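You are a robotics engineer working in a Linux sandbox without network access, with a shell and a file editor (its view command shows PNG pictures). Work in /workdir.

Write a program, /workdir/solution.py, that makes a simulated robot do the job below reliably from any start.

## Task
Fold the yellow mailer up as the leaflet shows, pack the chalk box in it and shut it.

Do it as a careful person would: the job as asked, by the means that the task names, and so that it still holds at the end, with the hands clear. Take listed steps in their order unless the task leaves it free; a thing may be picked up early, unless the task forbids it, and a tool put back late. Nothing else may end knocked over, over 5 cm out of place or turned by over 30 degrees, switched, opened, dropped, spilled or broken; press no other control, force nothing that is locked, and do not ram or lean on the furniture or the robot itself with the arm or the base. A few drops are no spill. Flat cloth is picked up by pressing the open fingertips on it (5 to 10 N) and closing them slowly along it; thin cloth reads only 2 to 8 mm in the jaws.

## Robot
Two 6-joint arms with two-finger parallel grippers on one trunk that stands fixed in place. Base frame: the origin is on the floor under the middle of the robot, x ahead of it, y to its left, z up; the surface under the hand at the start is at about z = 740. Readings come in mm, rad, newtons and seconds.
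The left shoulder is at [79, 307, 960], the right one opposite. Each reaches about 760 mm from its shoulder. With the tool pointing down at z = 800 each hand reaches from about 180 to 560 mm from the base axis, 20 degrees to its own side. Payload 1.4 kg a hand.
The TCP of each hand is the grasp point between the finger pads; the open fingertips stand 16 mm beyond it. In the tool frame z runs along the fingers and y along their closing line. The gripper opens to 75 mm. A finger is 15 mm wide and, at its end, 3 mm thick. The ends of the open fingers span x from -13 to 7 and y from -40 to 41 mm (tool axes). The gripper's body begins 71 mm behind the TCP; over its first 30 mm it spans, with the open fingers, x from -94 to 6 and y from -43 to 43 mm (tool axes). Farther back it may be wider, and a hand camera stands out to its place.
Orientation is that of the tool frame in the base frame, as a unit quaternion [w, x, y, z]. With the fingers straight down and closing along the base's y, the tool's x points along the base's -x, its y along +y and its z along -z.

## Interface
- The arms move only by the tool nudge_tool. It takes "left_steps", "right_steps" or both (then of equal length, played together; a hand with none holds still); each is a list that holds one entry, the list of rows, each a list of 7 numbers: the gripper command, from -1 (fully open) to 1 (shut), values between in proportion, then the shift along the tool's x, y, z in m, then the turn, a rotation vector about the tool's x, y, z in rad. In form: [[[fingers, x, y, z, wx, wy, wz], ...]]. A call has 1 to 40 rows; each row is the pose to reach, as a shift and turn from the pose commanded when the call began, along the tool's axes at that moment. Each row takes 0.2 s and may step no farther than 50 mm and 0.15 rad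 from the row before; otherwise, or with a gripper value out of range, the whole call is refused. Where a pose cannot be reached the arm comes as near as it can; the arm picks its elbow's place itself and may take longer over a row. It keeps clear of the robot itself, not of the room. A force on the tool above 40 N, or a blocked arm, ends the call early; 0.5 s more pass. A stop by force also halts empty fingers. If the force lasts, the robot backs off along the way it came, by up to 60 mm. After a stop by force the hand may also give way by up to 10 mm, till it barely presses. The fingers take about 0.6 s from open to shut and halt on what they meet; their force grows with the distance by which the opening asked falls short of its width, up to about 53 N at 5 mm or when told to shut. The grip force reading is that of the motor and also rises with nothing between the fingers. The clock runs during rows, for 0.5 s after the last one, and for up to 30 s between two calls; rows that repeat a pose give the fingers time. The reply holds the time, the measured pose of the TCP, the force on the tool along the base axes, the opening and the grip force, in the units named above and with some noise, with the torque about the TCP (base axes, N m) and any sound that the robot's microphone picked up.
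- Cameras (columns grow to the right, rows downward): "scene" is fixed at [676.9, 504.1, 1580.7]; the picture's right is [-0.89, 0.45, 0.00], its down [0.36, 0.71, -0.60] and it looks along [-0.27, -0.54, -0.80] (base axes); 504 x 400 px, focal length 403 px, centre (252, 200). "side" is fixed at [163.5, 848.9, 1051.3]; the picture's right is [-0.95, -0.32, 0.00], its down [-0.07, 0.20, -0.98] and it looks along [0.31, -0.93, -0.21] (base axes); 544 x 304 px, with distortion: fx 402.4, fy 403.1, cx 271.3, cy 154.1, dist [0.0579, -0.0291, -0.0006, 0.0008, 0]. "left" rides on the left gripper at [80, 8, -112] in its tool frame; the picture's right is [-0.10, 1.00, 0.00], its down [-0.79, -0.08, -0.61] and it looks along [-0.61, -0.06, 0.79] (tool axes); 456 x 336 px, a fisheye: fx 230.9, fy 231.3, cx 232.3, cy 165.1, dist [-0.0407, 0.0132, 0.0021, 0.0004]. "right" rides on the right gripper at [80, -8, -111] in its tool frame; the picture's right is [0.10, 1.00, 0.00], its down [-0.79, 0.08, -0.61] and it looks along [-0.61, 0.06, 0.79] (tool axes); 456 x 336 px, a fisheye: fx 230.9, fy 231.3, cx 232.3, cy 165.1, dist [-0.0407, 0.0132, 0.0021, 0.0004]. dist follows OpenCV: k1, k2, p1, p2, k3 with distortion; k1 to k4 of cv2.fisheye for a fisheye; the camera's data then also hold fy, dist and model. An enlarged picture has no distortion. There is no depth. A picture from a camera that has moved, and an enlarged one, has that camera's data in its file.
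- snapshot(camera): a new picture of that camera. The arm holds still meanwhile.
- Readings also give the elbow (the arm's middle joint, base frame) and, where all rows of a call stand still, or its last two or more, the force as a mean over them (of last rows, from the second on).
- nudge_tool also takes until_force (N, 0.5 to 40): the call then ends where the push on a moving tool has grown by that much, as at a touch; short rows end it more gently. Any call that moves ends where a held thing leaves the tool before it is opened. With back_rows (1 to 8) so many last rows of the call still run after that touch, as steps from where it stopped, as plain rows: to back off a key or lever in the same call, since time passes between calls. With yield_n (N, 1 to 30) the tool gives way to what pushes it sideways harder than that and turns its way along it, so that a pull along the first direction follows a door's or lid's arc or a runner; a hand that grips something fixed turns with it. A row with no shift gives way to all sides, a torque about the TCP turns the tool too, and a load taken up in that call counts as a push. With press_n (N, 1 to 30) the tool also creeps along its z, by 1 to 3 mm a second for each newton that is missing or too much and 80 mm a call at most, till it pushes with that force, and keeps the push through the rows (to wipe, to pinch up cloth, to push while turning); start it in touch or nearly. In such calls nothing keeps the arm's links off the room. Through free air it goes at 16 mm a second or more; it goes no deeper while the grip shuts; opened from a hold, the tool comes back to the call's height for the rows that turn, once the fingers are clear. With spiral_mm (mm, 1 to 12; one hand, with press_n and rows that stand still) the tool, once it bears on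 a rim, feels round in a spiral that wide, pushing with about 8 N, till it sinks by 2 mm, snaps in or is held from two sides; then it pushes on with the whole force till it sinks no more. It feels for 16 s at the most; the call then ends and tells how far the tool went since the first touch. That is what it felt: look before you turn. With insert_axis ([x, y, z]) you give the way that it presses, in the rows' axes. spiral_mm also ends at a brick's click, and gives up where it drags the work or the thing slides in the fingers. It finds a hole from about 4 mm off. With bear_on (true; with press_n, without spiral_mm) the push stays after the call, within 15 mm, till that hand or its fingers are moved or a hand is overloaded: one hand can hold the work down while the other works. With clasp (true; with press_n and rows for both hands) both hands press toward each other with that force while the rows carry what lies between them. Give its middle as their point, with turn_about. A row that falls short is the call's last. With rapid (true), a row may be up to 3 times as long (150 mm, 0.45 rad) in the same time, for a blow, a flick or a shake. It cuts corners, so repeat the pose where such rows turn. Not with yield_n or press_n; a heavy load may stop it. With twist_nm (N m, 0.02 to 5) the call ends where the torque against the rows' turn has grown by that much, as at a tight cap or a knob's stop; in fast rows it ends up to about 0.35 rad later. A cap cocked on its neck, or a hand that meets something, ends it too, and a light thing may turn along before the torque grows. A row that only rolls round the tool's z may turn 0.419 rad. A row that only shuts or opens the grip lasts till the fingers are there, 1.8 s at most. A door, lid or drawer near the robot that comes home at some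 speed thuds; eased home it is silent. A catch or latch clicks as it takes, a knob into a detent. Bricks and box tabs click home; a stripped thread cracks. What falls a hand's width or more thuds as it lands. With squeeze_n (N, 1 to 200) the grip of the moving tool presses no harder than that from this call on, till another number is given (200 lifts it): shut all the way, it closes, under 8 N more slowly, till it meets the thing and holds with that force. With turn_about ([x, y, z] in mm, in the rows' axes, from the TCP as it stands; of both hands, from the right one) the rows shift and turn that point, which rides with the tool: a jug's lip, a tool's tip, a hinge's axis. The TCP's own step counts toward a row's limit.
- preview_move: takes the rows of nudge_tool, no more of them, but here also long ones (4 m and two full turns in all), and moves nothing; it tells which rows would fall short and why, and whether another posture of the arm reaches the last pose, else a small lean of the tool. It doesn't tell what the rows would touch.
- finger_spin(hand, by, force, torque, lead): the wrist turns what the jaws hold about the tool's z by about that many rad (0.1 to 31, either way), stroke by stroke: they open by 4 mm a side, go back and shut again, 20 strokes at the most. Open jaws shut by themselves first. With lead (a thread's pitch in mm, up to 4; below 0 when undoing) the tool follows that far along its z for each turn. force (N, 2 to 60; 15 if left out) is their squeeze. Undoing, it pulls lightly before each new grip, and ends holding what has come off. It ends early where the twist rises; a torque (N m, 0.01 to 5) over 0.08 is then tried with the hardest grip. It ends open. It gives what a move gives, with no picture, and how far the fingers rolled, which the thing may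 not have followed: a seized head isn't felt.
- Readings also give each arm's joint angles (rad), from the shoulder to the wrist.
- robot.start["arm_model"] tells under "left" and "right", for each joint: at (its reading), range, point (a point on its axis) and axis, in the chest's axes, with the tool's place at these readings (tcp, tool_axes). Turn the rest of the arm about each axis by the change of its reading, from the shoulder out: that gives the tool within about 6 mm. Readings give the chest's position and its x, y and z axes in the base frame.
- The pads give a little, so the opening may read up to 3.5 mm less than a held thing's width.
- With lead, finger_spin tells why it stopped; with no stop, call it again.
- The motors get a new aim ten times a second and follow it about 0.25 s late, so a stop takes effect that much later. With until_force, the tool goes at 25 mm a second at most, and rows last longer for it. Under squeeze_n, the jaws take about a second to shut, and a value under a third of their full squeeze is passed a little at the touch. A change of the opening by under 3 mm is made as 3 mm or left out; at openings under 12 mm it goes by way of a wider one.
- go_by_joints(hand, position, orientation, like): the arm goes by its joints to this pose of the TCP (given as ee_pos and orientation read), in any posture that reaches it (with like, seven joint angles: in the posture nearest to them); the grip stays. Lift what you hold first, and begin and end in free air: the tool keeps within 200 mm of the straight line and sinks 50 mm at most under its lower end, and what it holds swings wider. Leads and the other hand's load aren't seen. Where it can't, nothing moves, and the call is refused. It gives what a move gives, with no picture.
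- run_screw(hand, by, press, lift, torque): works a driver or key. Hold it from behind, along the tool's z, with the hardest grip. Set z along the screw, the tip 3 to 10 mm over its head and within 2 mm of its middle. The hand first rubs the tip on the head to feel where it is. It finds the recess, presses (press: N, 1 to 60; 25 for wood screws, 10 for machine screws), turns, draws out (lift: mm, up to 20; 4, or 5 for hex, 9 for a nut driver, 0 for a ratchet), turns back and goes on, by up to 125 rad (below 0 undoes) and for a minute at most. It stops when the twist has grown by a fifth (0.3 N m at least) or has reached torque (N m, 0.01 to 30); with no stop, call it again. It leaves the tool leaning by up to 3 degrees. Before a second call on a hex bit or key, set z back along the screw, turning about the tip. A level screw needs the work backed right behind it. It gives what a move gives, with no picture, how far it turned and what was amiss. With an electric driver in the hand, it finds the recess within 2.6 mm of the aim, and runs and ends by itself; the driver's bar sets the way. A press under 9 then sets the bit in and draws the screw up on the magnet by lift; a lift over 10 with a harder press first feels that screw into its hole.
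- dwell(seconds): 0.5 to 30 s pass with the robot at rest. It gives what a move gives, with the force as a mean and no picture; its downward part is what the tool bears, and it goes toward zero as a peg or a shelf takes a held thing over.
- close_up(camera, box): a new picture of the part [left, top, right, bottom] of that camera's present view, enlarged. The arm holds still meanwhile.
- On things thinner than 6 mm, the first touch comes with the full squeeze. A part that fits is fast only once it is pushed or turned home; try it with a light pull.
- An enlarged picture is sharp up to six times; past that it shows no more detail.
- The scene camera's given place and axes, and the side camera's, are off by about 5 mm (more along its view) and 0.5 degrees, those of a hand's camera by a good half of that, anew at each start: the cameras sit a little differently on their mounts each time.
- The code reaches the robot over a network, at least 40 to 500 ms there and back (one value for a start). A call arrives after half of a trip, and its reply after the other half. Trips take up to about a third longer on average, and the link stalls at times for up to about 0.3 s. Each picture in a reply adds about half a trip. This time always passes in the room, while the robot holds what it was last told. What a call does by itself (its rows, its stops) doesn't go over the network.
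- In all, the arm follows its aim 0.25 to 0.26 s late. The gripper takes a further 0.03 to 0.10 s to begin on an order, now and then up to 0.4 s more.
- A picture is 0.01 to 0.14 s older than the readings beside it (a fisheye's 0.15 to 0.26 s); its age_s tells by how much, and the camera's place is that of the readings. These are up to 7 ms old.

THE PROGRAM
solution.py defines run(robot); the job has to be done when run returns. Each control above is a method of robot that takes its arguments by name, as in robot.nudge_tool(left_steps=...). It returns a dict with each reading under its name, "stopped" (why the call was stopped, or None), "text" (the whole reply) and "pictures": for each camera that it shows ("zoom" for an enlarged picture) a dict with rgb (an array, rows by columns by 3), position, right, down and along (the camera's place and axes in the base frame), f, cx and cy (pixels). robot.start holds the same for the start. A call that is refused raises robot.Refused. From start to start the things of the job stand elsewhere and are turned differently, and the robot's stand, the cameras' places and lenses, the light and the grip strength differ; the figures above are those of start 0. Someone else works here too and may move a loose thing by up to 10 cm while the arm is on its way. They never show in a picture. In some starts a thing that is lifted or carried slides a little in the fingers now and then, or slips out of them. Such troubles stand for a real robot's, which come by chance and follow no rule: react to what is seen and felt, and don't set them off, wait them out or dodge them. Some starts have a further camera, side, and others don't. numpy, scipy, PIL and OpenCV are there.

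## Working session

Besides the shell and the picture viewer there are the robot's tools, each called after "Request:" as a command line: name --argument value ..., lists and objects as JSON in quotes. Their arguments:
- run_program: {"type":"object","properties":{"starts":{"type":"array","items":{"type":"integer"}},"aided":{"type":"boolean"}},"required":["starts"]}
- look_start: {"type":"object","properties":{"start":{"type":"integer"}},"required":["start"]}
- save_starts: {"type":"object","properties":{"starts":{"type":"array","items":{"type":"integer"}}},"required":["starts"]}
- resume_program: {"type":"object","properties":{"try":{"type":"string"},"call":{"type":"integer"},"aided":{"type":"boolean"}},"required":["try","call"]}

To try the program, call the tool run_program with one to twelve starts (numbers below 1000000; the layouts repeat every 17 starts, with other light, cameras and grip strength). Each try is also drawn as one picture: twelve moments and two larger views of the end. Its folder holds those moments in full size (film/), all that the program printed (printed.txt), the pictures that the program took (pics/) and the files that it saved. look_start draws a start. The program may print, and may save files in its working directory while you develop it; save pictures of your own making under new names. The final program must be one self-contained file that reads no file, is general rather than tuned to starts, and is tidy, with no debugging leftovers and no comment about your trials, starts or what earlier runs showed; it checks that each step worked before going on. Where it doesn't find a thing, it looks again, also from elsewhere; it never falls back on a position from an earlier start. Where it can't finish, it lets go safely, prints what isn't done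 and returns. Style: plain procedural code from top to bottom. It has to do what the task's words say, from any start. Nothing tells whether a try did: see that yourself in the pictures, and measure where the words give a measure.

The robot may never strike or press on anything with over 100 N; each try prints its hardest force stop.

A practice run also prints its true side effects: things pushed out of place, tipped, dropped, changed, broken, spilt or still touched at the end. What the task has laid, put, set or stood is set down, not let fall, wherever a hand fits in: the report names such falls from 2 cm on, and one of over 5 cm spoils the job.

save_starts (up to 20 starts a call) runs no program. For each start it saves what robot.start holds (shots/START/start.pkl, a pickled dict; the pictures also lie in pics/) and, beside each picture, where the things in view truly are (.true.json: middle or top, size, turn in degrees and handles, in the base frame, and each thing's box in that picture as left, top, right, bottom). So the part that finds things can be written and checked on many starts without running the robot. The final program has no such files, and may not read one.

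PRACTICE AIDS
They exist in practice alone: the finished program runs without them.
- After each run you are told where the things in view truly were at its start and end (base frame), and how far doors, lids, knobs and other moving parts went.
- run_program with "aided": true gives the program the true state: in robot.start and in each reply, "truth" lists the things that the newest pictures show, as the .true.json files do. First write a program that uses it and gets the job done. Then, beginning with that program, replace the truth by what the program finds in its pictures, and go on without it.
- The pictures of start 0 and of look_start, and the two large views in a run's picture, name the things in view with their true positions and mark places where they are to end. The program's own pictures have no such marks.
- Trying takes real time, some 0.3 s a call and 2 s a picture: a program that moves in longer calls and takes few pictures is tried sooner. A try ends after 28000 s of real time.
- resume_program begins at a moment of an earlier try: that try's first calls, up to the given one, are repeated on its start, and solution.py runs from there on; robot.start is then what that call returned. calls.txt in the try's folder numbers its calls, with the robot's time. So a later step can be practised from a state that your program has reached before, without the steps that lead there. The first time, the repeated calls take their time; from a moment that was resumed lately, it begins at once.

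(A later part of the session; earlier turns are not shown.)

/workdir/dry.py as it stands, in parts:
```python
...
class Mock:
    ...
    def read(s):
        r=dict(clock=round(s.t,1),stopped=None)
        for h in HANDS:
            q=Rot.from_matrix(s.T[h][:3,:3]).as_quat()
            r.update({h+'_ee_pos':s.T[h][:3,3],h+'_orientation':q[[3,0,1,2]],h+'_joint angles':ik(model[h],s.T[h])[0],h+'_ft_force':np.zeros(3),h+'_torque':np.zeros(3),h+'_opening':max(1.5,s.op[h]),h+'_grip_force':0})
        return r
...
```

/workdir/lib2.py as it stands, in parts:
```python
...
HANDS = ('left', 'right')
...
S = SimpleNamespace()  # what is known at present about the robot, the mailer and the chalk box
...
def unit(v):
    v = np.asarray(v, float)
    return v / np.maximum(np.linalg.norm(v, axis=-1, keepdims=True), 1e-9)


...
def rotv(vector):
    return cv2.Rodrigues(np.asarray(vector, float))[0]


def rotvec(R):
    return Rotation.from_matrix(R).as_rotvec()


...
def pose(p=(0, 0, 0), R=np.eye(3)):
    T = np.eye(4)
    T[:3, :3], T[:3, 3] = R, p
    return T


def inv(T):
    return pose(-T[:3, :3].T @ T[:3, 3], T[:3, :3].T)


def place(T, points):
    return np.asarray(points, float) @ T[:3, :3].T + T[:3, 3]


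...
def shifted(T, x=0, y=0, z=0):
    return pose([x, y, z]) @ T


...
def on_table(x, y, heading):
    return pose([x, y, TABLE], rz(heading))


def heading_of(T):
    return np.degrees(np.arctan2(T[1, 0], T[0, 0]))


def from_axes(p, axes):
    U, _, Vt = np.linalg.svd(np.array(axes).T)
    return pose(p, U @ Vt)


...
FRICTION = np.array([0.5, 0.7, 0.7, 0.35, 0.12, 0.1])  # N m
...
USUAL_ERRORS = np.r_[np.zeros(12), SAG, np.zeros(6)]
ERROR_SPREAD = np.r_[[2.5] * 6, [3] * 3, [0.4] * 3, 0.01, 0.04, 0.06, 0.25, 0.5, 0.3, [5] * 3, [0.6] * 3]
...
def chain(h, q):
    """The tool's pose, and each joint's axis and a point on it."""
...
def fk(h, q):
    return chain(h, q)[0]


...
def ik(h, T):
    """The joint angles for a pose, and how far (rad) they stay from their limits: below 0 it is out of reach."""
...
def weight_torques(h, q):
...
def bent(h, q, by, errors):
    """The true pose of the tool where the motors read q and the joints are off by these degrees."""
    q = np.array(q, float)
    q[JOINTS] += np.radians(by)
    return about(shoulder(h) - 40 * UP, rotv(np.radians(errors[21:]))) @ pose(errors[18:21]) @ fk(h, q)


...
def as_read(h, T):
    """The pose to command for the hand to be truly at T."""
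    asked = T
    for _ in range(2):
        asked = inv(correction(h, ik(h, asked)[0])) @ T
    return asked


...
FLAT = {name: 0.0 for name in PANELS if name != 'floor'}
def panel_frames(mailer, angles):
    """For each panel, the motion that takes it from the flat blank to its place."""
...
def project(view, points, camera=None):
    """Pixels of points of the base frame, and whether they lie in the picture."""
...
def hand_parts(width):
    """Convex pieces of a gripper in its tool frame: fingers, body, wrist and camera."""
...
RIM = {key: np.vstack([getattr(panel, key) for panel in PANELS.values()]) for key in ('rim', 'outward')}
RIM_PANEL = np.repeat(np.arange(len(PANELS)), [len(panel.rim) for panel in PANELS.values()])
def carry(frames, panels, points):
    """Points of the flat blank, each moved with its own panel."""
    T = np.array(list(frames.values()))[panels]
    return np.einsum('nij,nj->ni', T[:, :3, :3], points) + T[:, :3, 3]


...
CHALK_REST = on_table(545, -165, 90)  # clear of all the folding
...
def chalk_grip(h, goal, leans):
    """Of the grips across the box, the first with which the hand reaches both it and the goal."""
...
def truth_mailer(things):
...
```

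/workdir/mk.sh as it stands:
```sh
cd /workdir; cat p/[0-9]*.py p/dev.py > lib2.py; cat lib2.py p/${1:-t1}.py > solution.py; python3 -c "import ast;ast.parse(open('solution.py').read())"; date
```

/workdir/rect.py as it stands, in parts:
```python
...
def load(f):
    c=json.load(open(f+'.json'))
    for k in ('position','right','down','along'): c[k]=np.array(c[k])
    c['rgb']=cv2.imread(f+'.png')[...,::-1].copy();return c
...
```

View /workdir/m.png

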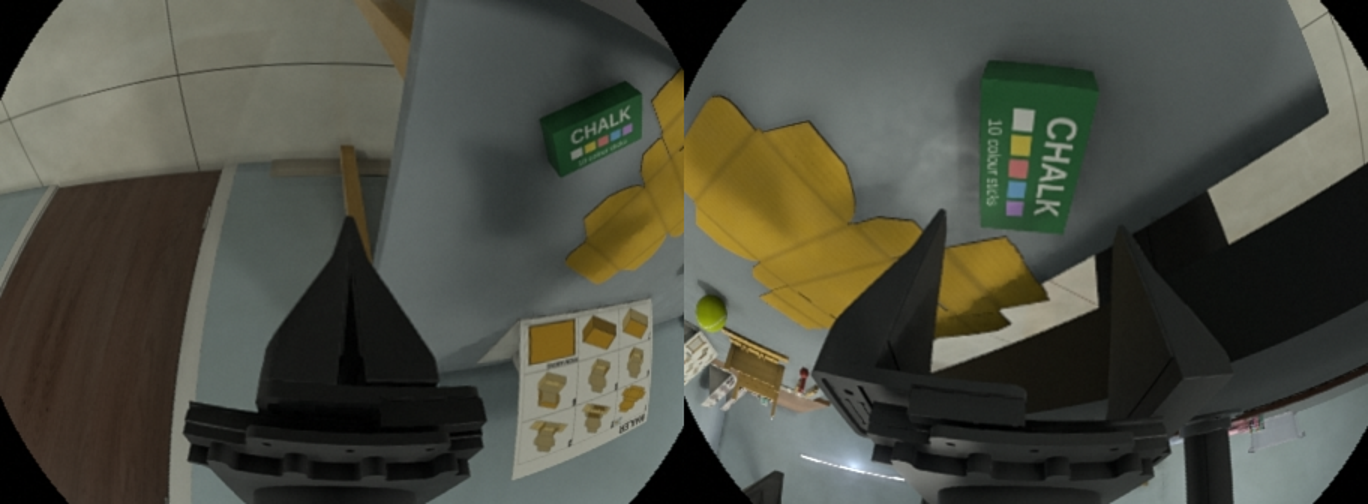

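```bash
cd /workdir && sh mk.sh >/dev/null && cat > o2.py <<'E'
exec(open('lib2.py').read())
name,s,d=pickle.load(open('runs/059_start1/cp0027.pkl','rb'));vars(S).update(s)
S.chalk=on_table(261.6,-45.3,128.5)
c,g=chalk_grip('right',CHALK_REST,(15,30,45,0));print(heading_of(c),g)
for z in (55,30,15,0):
    T=shifted(c,z=z)@g;R=as_read('right',T);q,sp=ik('right',R);F,ax,pt=chain('right',q)
    J=np.c_[np.cross(ax,F[:3,3]-pt)/1000,ax]
    amp=np.abs(np.linalg.inv(J)*FRICTION).sum(1)
    P=place(T,np.vstack(hand_parts(75)));k=P[:,0].argmin()
    print(z,np.round(q,2).tolist(),round(sp,2),amp,P[k])
E
python3 o2.py; python3 -c "
from PIL import Image
a=Image.open('/workdir/runs/059_start1/film/10_100s.png');print(a.size);w,h=a.size;a.crop((w*.35,h*.1,w*.85,h*.65)).resize((756,660),Image.LANCZOS).save('/workdir/m.png')"
```

```text
128.5 [[-1.   0.   0.3 -4.1]
 [-0.   1.  -0.   0. ]
 [-0.3 -0.  -1.  22.5]
 [ 0.   0.   0.   1. ]]
55 [0.84, 0.36, 0.0, 2.07, 0.73, 1.3, -1.37] 0.69 [5.9 5.3 4.  1.6 1.6 0.3] [162.2 -22.3 897.9]
30 [0.84, 0.42, 0.0, 2.1, 0.63, 1.3, -1.37] 0.69 [5.9 5.3 4.  1.6 1.6 0.3] [162.2 -22.3 872.9]
15 [0.84, 0.46, 0.0, 2.12, 0.57, 1.3, -1.37] 0.69 [5.9 5.2 3.9 1.6 1.6 0.3] [162.2 -22.3 857.9]
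0 [0.84, 0.5, 0.0, 2.13, 0.52, 1.3, -1.37] 0.69 [5.9 5.2 3.8 1.6 1.6 0.3] [162.2 -22.3 842.9]
(640, 400)
```

View /workdir/m.png

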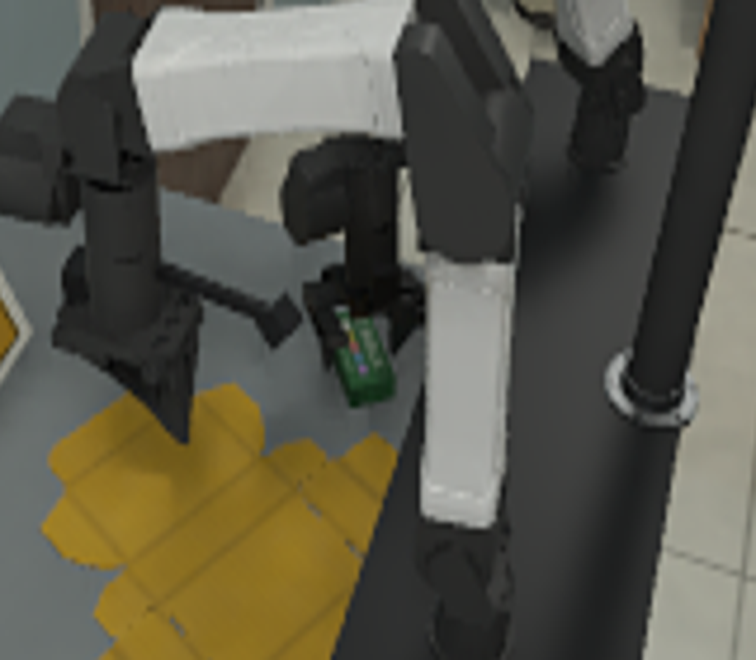

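```bash
cd /workdir && cat > o3.py <<'E'
exec(open('lib2.py').read())
from PIL import Image
ims=[]
for n in (0,1,5,16,13,7):
    st=pickle.load(open(f'shots/{n}/start.pkl','rb'));lens=st['pictures']['scene']
    v=SimpleNamespace(lens=lens,pose=from_axes(lens['position'],[lens['right'],lens['down'],lens['along']]))
    im=cv2.resize(np.clip(lens['rgb']*1.6,0,255).astype('u1'),None,fx=1,fy=1)
    for x,z,c in ((140,860,(255,0,0)),(140,820,(0,255,0))):
        p,_=project(v,np.array([(x,y,z) for y in range(-400,401,40)],float))
        for a in p: cv2.circle(im,tuple(a.round().astype(int)),1,c,-1)
    ims.append(cv2.resize(im,(460,360)));print(n,st['chest position'],st['arm_model']['right']['point'][0],im.shape)
Image.fromarray(np.vstack([np.hstack(ims[:3]),np.hstack(ims[3:])])).save('m.png')
E
python3 o3.py
```

```text
0 [0.1, 0.1, 960.1] [60.0, -300.0, -40.9] (400, 504, 3)
1 [0.0, 0.0, 960.1] [60.0, -300.0, -40.9] (400, 504, 3)
5 [0.2, 0.0, 959.9] [60.0, -300.0, -40.9] (400, 504, 3)
16 [0.1, -0.1, 960.0] [60.0, -300.0, -40.9] (400, 504, 3)
13 [0.1, -0.0, 960.0] [60.0, -300.0, -40.9] (400, 504, 3)
7 [-0.1, -0.1, 960.0] [60.0, -300.0, -40.9] (400, 504, 3)
```

View /workdir/m.png

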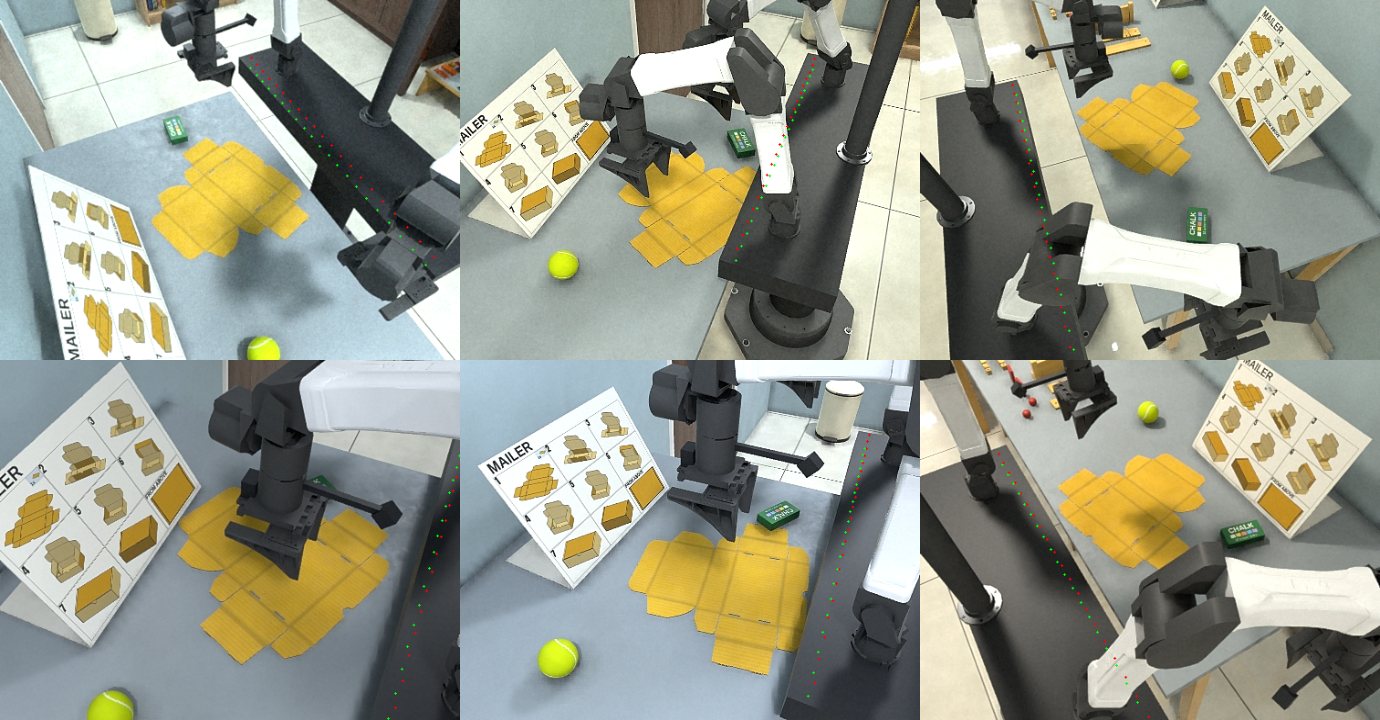

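```bash
cd /workdir && cat > o3.py <<'E'
exec(open('lib2.py').read())
def ray(n,u,v):
    lens=pickle.load(open(f'shots/{n}/start.pkl','rb'))['pictures']['scene']
    u=(u%460)*504/460;v=(v%360)*400/360
    d=unit(np.array(lens['right'])*(u-lens['cx'])/lens['f']+np.array(lens['down'])*(v-lens['cy'])/lens['f']+lens['along']);return np.array(lens['position']),d
def tri(obs):
    A=np.zeros((3,3));b=np.zeros(3)
    for o,d in obs: P=np.eye(3)-np.outer(d,d);A+=P;b+=P@o
    x=np.linalg.solve(A,b);return x,[round(np.linalg.norm(np.cross(x-o,d))) for o,d in obs]
print(tri([ray(1,719,260),ray(13,783,697),ray(5,1028,79),ray(7,1019,449)]))
print(tri([ray(0,238,57),ray(1,803,52),ray(13,857,428)]))
E
python3 o3.py; cat body.py | head -30
```

```text
(array([182.5, 425.5, 839.4]), [12, 9, 10, 16])
(array([ 179.7, -417.1,  866.7]), [1, 3, 4])
exec(open('lib.py').read())
st=pickle.load(open('shots/0/start.pkl','rb'));model=st['arm_model']
P=pickle.load(open('runs/026_start0/probe.pkl','rb'))
bad=np.array(["body" in r['text'] for T,r in P]);ok=np.array(['every row' in r['text'] for T,r in P]);print(bad.sum(),ok.sum())
A=[arm_pts(model['left'],'left',T,37,6)[0] for T,r in P];A=[a[(a[:,0]<260)&(a[:,1]<230)] for a in A]
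res=[]
for X in range(60,160,10):
  for z0,z1 in((700,860),(700,880),(700,900),(820,880),(840,880),(840,900),(860,900),(820,860)):
    d=np.array([np.hypot(np.maximum(a[:,0]-X,0),np.maximum(np.maximum(z0-a[:,2],a[:,2]-z1),0)).min() if len(a) else 200 for a in A])
    for m in range(5,70,5): res.append((((d<m)&ok).sum()+((d>=m)&bad).sum(),X,z0,z1,m))
print(sorted(res)[:12])
H=pickle.load(open('runs/024_start0/hist.pkl','rb'))
for t in (6.8,10.2,11.8):
    r=pickle.loads(H[t])['r0'];print(r['left_ft_force'],r['right_ft_force'])
```

```bash
cd /workdir && cat > o3.py <<'E'
exec(open('lib2.py').read())
from PIL import Image
ims=[]
X,Y,Z0,Z1=180,420,820,868
for n,cam in ((0,'scene'),(1,'scene'),(5,'scene'),(13,'scene'),(7,'scene'),(0,'side')):
    st=pickle.load(open(f'shots/{n}/start.pkl','rb'));lens=st['pictures'][cam]
    v=SimpleNamespace(lens=lens,pose=from_axes(lens['position'],[lens['right'],lens['down'],lens['along']]))
    im=np.clip((lens['rgb']/255.)**.55*290,0,255).astype('u1')
    for z,c in ((Z1,(255,0,0)),(Z0,(0,255,0))):
        p,_=project(v,np.array([(X,y,z) for y in range(-Y,Y+1,40)]+[(x,s*Y,z) for x in range(X,-100,-30) for s in (1,-1)],float))
        for a in p: cv2.circle(im,tuple(a.round().astype(int)),1,c,-1)
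    ims.append(cv2.resize(im,(504,400)))
Image.fromarray(np.vstack([np.hstack(ims[:3]),np.hstack(ims[3:])])).save('m.png')
E
python3 o3.py
```

```text
(no output)
```

View /workdir/m.png

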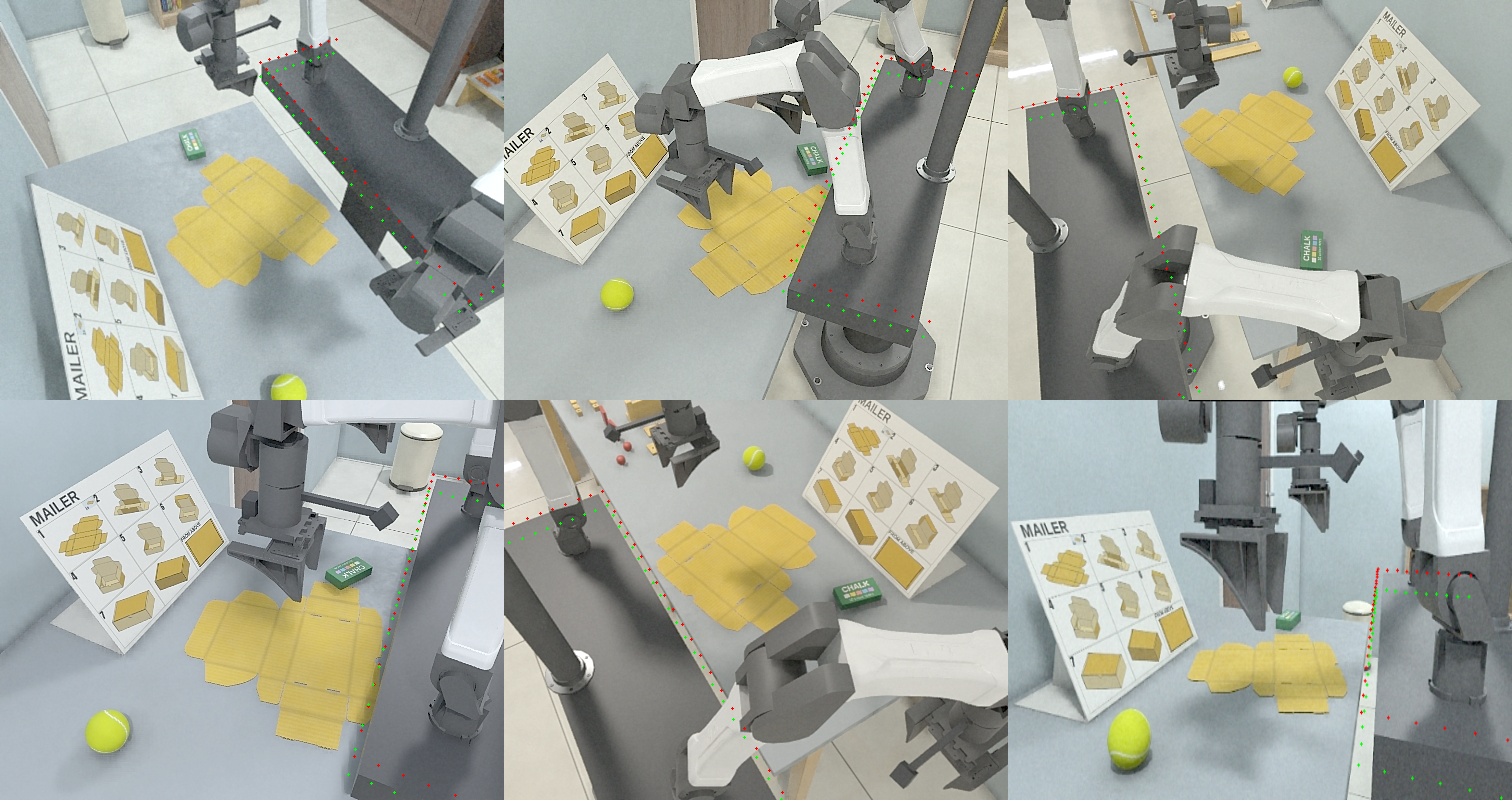

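```bash
cd /workdir
cat > o4.py <<'E'
exec(open('lib2.py').read())
import sys
np.set_printoptions(precision=2,suppress=True,linewidth=220)
R=[]
for f in sorted(glob.glob('runs/059_*/cp0027.pkl'))+sorted(glob.glob('runs/059_*/cp002[89].pkl'))+sorted(glob.glob('runs/059_*/cp003[01].pkl')):
    name,s,d=pickle.load(open(f,'rb'))
    if name!='chalk': continue
    vars(S).update(s);M=d['M']
    for h in HANDS:
        sg=[(u,weight_torques(h,u.view.q),inv(fk(h,u.view.q))@u.view.given) for u in S.surveys[0].sightings if u.good and u.view.camera==h]
        def mis(x):
            e=USUAL_ERRORS+ERROR_SPREAD*x;rows=[]
            for u,w,m in sg:
                C=bent(h,u.view.q,e[:6]+e[12:18]*w,e)@m@pose(e[6:9],rotv(np.radians(e[9:12])));Dd=inv(M@u.relative)@C
                rows.append(u.weights@np.r_[Dd[:3,3],200*rotvec(Dd[:3,:3])])
            return np.r_[np.ravel(rows),x]
        r=least_squares(mis,np.zeros(24));e=USUAL_ERRORS+ERROR_SPREAD*r.x;R.append(e)
        print(f[5:16],h[0],round(r.cost),e[:6],e[12:18],e[18:])
R=np.array(R);print(R.mean(0));print(R.std(0))
E
python3 o4.py
```

```text
059_start1/ l 40 [ 0.69 -0.14 -0.17  2.03  3.11 -5.68] [-0.    0.06  0.1   0.66  0.51  0.02] [10.64 -6.84 -2.79 -0.53 -0.64  0.01]
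059_start1/ r 24 [ 0.06 -1.19  0.18 -3.75  0.22  0.67] [-0.    0.08  0.07  0.46  0.3   0.06] [-11.58   1.19   1.31  -0.65  -0.16   0.02]
059_start5/ l 51 [ 0.59  0.59 -0.33  2.67  2.15  1.97] [-0.    0.04  0.11  0.48  0.49  0.02] [12.85 -1.34 -3.53 -0.12 -1.22 -0.01]
059_start5/ r 30 [ 0.04  0.44  0.4   1.97 -0.34  2.29] [ 0.   -0.    0.07  0.21  0.13  0.02] [11.4  -1.43 -1.12 -0.4  -0.66 -0.01]
059_start14 l 45 [-0.79 -0.22  0.58  3.4  -1.52 -0.42] [ 0.    0.05  0.04  0.71  1.07 -0.02] [16.66  0.26 -4.74 -0.01 -1.13  0.07]
059_start14 r 27 [ 0.7  -0.76 -0.56  4.21  1.21 -0.22] [-0.    0.05  0.1   0.47  0.11  0.03] [17.58  1.38 -4.22 -0.3  -0.21  0.  ]
059_start10 l 43 [ 0.79 -0.62 -0.35  4.15  2.71 -3.86] [0.   0.07 0.13 0.57 0.31 0.02] [19.07 -6.59 -6.12  0.05 -0.47  0.02]
059_start10 r 61 [-0.21  0.86 -0.44  3.4  -0.62 -0.57] [ 0.    0.01  0.08  0.19  0.24 -0.01] [12.05 -0.03 -1.55 -0.46 -0.95 -0.03]
[ 0.23 -0.13 -0.09  2.26  0.87 -0.73 -1.29 -0.25  0.69 -0.11  0.01  0.1  -0.    0.04  0.08  0.47  0.4   0.02 11.09 -1.68 -2.85 -0.3  -0.68  0.01]
[0.52 0.67 0.39 2.41 1.58 2.57 1.16 2.94 2.14 0.1  0.1  0.07 0.   0.03 0.03 0.18 0.29 0.02 9.05 3.06 2.2  0.24 0.37 0.03]
```

```bash
cd /workdir && cat > o5.py <<'E'
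exec(open('lib2.py').read())
import json
for n in range(17):
    T={}
    for f in glob.glob(f'shots/{n}/pics/*.true.json'):
        j=json.load(open(f));j=j if isinstance(j,list) else j.get('things',j)
        for t in j: T[t['name']]=t
    M=truth_mailer(list(T.values()));P=carry(panel_frames(M,FLAT),RIM_PANEL,RIM['rim'])
    o={k:(np.round(t['centre'][:2]).astype(int).tolist(),round(t.get('yaw',0))) for k,t in T.items() if not k.startswith('yellow')}
    print(n,M[:2,3].round(),round(heading_of(M)),'x',P[:,0].min().round(),P[:,0].max().round(),o)
E
python3 o5.py; cat tab.py | head -30; ls *.png pics | head -30
```

```text
0 [360. -37.] 17 x 225.0 630.0 {'chalk box': ([449, -312], -96), 'bed knob': ([324, 615], 90), 'tennis ball': ([537, 387], 82), 'crown board': ([474, 575], -89), 'shelf divider': ([314, 690], -85)}
1 [265. 226.] -27 x 118.0 529.0 {'chalk box': ([259, -53], 126)}
2 [349. 116.] -14 x 219.0 620.0 {'chalk box': ([375, -218], -179)}
3 [247.  77.] -1 x 138.0 512.0 {'chalk box': ([404, -200], 35)}
4 [339. 160.] 26 x 193.0 604.0 {'chalk box': ([338, -98], 33)}
5 [456. 195.] 30 x 306.0 717.0 {'chalk box': ([515, -186], 64)}
6 [389. 146.] 24 x 246.0 656.0 {'chalk box': ([444, -188], 1)}
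7 [344. 147.] 15 x 213.0 614.0 {'chalk box': ([578, -76], -13)}
8 [304. 116.] 6 x 188.0 572.0 {'chalk box': ([415, -145], -44)}
9 [311.  85.] 4 x 197.0 578.0 {'chalk box': ([305, -177], -25)}
10 [362. 154.] 39 x 197.0 609.0 {'chalk box': ([484, -80], -121), 'tennis ball': ([487, 478], 55)}
11 [333. 106.] -31 x 182.0 593.0 {'chalk box': ([355, -111], 172)}
12 [325. 185.] 35 x 169.0 579.0 {'chalk box': ([387, -152], 139)}
13 [278. 150.] 8 x 157.0 547.0 {'chalk box': ([292, -92], 59)}
14 [439. 271.] -21 x 300.0 708.0 {'chalk box': ([644, -101], 151)}
15 [295.  62.] 26 x 149.0 560.0 {'chalk box': ([242, -260], 35)}
16 [341. 119.] -21 x 201.0 609.0 {'chalk box': ([399, -85], -126)}
import json,glob,pickle
for s in range(17):
    T={}
    for f in glob.glob(f'shots/{s}/pics/*.true.json'):
        for t in json.load(open(f))['things']: T[t['name']]=t
    d=pickle.load(open(f'shots/{s}/start.pkl','rb'))
    m=T['yellow mailer'];c=T.get('chalk box')
    print(s,m['centre'],m['size'],m['yaw'],'| chalk',c and (c['centre'],c['size'],c['yaw']),'| ball',T.get('tennis ball',{}).get('centre'),list(d['pictures']),d['left_ee_pos'],d['right_ee_pos'],d['chest position'])
names=set()
for f in glob.glob(f'shots/*/pics/*.true.json'):
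    for t in json.load(open(f))['things']: names.add(t['name'])
print(sorted(names))
m.png

pics:
blank3.png
m.png
m1.png
m2.png
scenes_a.png
scenes_b.png
top_a.png
top_b.png
```

View /workdir/pics/top_a.png

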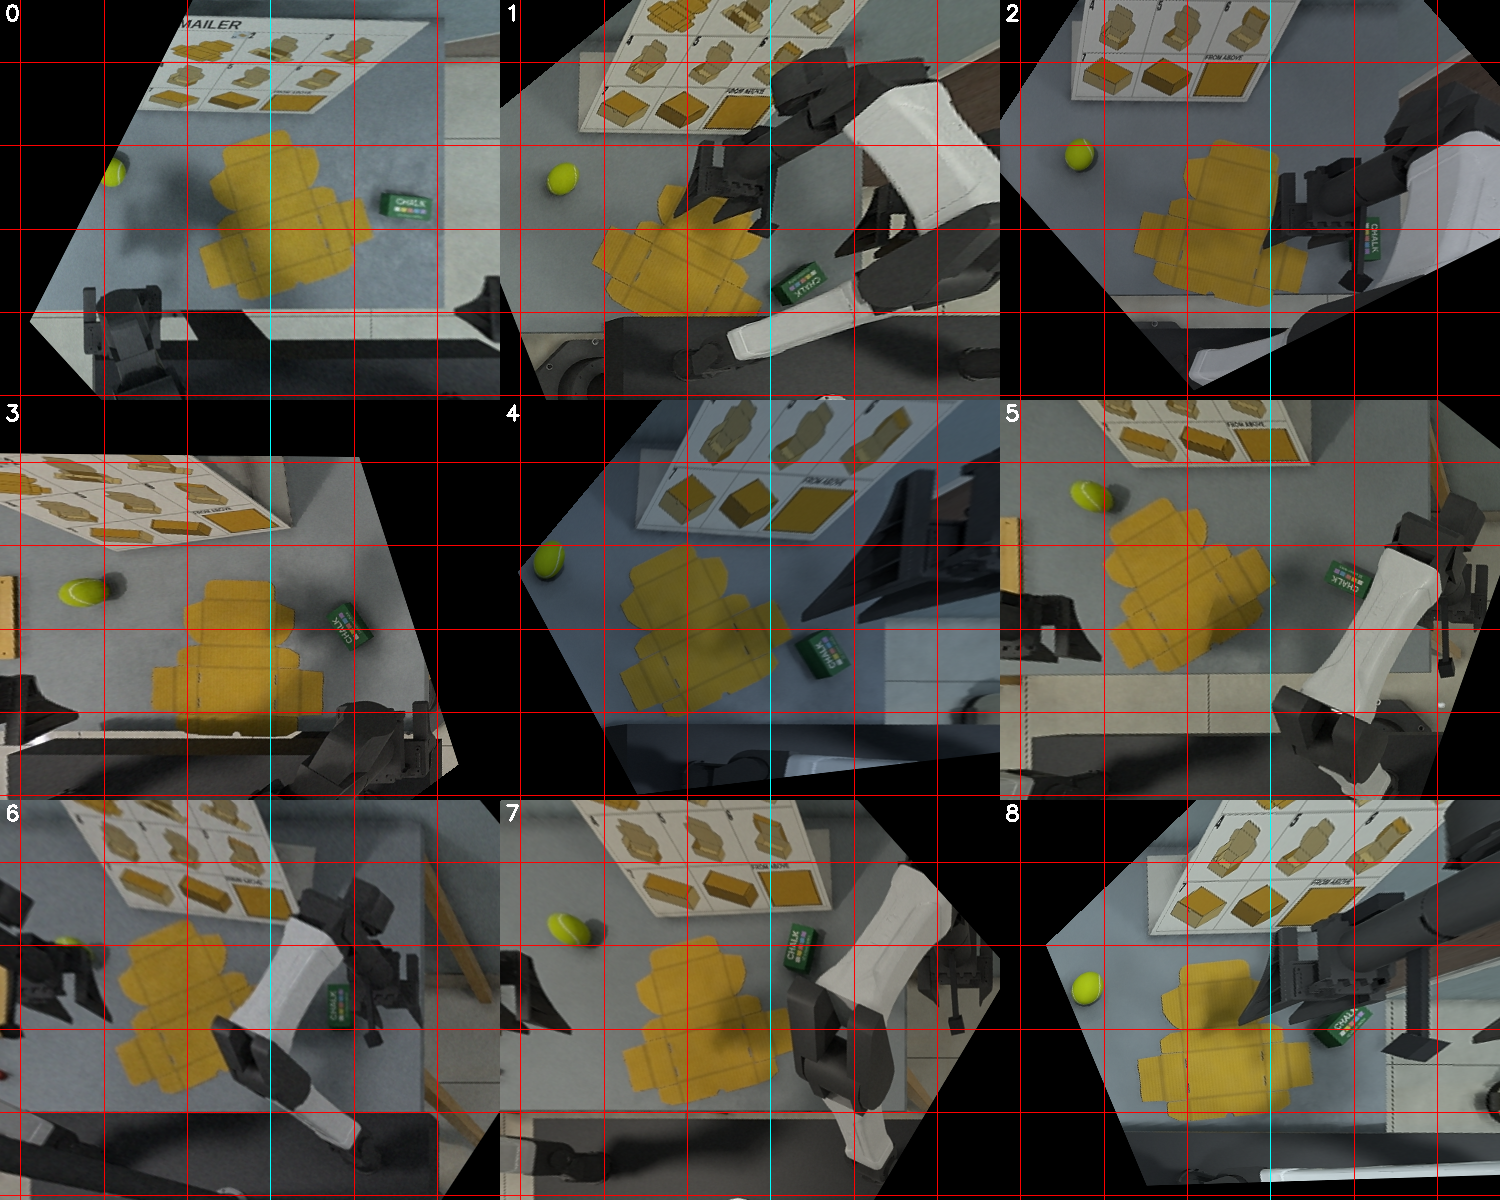

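```bash
cd /workdir && cat top.py
```

```text
import pickle,numpy as np,cv2
def project(cam,P):
    d=P-cam['position'];x=d@cam['right'];y=d@cam['down'];z=d@cam['along']
    f=cam['f'];fy=cam.get('fy',f);m=cam.get('model')
    if m=='fisheye':
        r=np.hypot(x,y)+1e-9;th=np.arctan2(r,z);k=cam['dist']
        td=th*(1+k[0]*th**2+k[1]*th**4+k[2]*th**6+k[3]*th**8)
        return np.stack([cam['cx']+f*td*x/r,cam['cy']+fy*td*y/r],-1),th<1.15
    a=x/z;b=y/z;ok=(z>0)
    if m=='radial':
        k=cam['dist'];r2=a*a+b*b;g=1+k[0]*r2+k[1]*r2**2+k[4]*r2**3;ok&=r2<1
        a,b=a*g+2*k[2]*a*b+k[3]*(r2+2*a*a),b*g+k[2]*(r2+2*b*b)+2*k[3]*a*b
    return np.stack([cam['cx']+f*a,cam['cy']+fy*b],-1),ok
if __name__=='__main__':
  for name,rng in (('a',range(9)),('b',range(9,17))):
    W=np.zeros((3*400,3*500,3),np.uint8)
    for i,s in enumerate(rng):
        d=pickle.load(open(f'shots/{s}/start.pkl','rb'))
        X,Y=np.meshgrid(950-np.arange(400)*2.4,650-np.arange(500)*2.4,indexing='ij')
        P=np.stack([X,Y,X*0+740],-1)
        out=np.zeros((400,500,3),np.uint8)
        for c in ('left','right','scene'):
            cam=d['pictures'][c];uv,ok=project(cam,P)
            h,w=cam['rgb'].shape[:2]
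            ok&=(uv[...,0]>0)&(uv[...,0]<w)&(uv[...,1]>0)&(uv[...,1]<h)
            im=cv2.remap(cam['rgb'],uv[...,0].astype('f4'),uv[...,1].astype('f4'),cv2.INTER_LINEAR)
            if c=='scene': out[ok]=im[ok]
        for x in range(0,1000,200): cv2.line(out,(0,int((950-x)/2.4)),(500,int((950-x)/2.4)),(255,0,0),1)
        for y in range(-400,601,200): cv2.line(out,(int((650-y)/2.4),0),(int((650-y)/2.4),400),(255,0,0) if y else (0,255,255),1)
        cv2.putText(out,str(s),(5,20),0,.7,(255,255,255),2)
        W[(i//3)*400:(i//3+1)*400,(i%3)*500:(i%3+1)*500]=out
    cv2.imwrite(f'pics/top_{name}.png',W[...,::-1])
```

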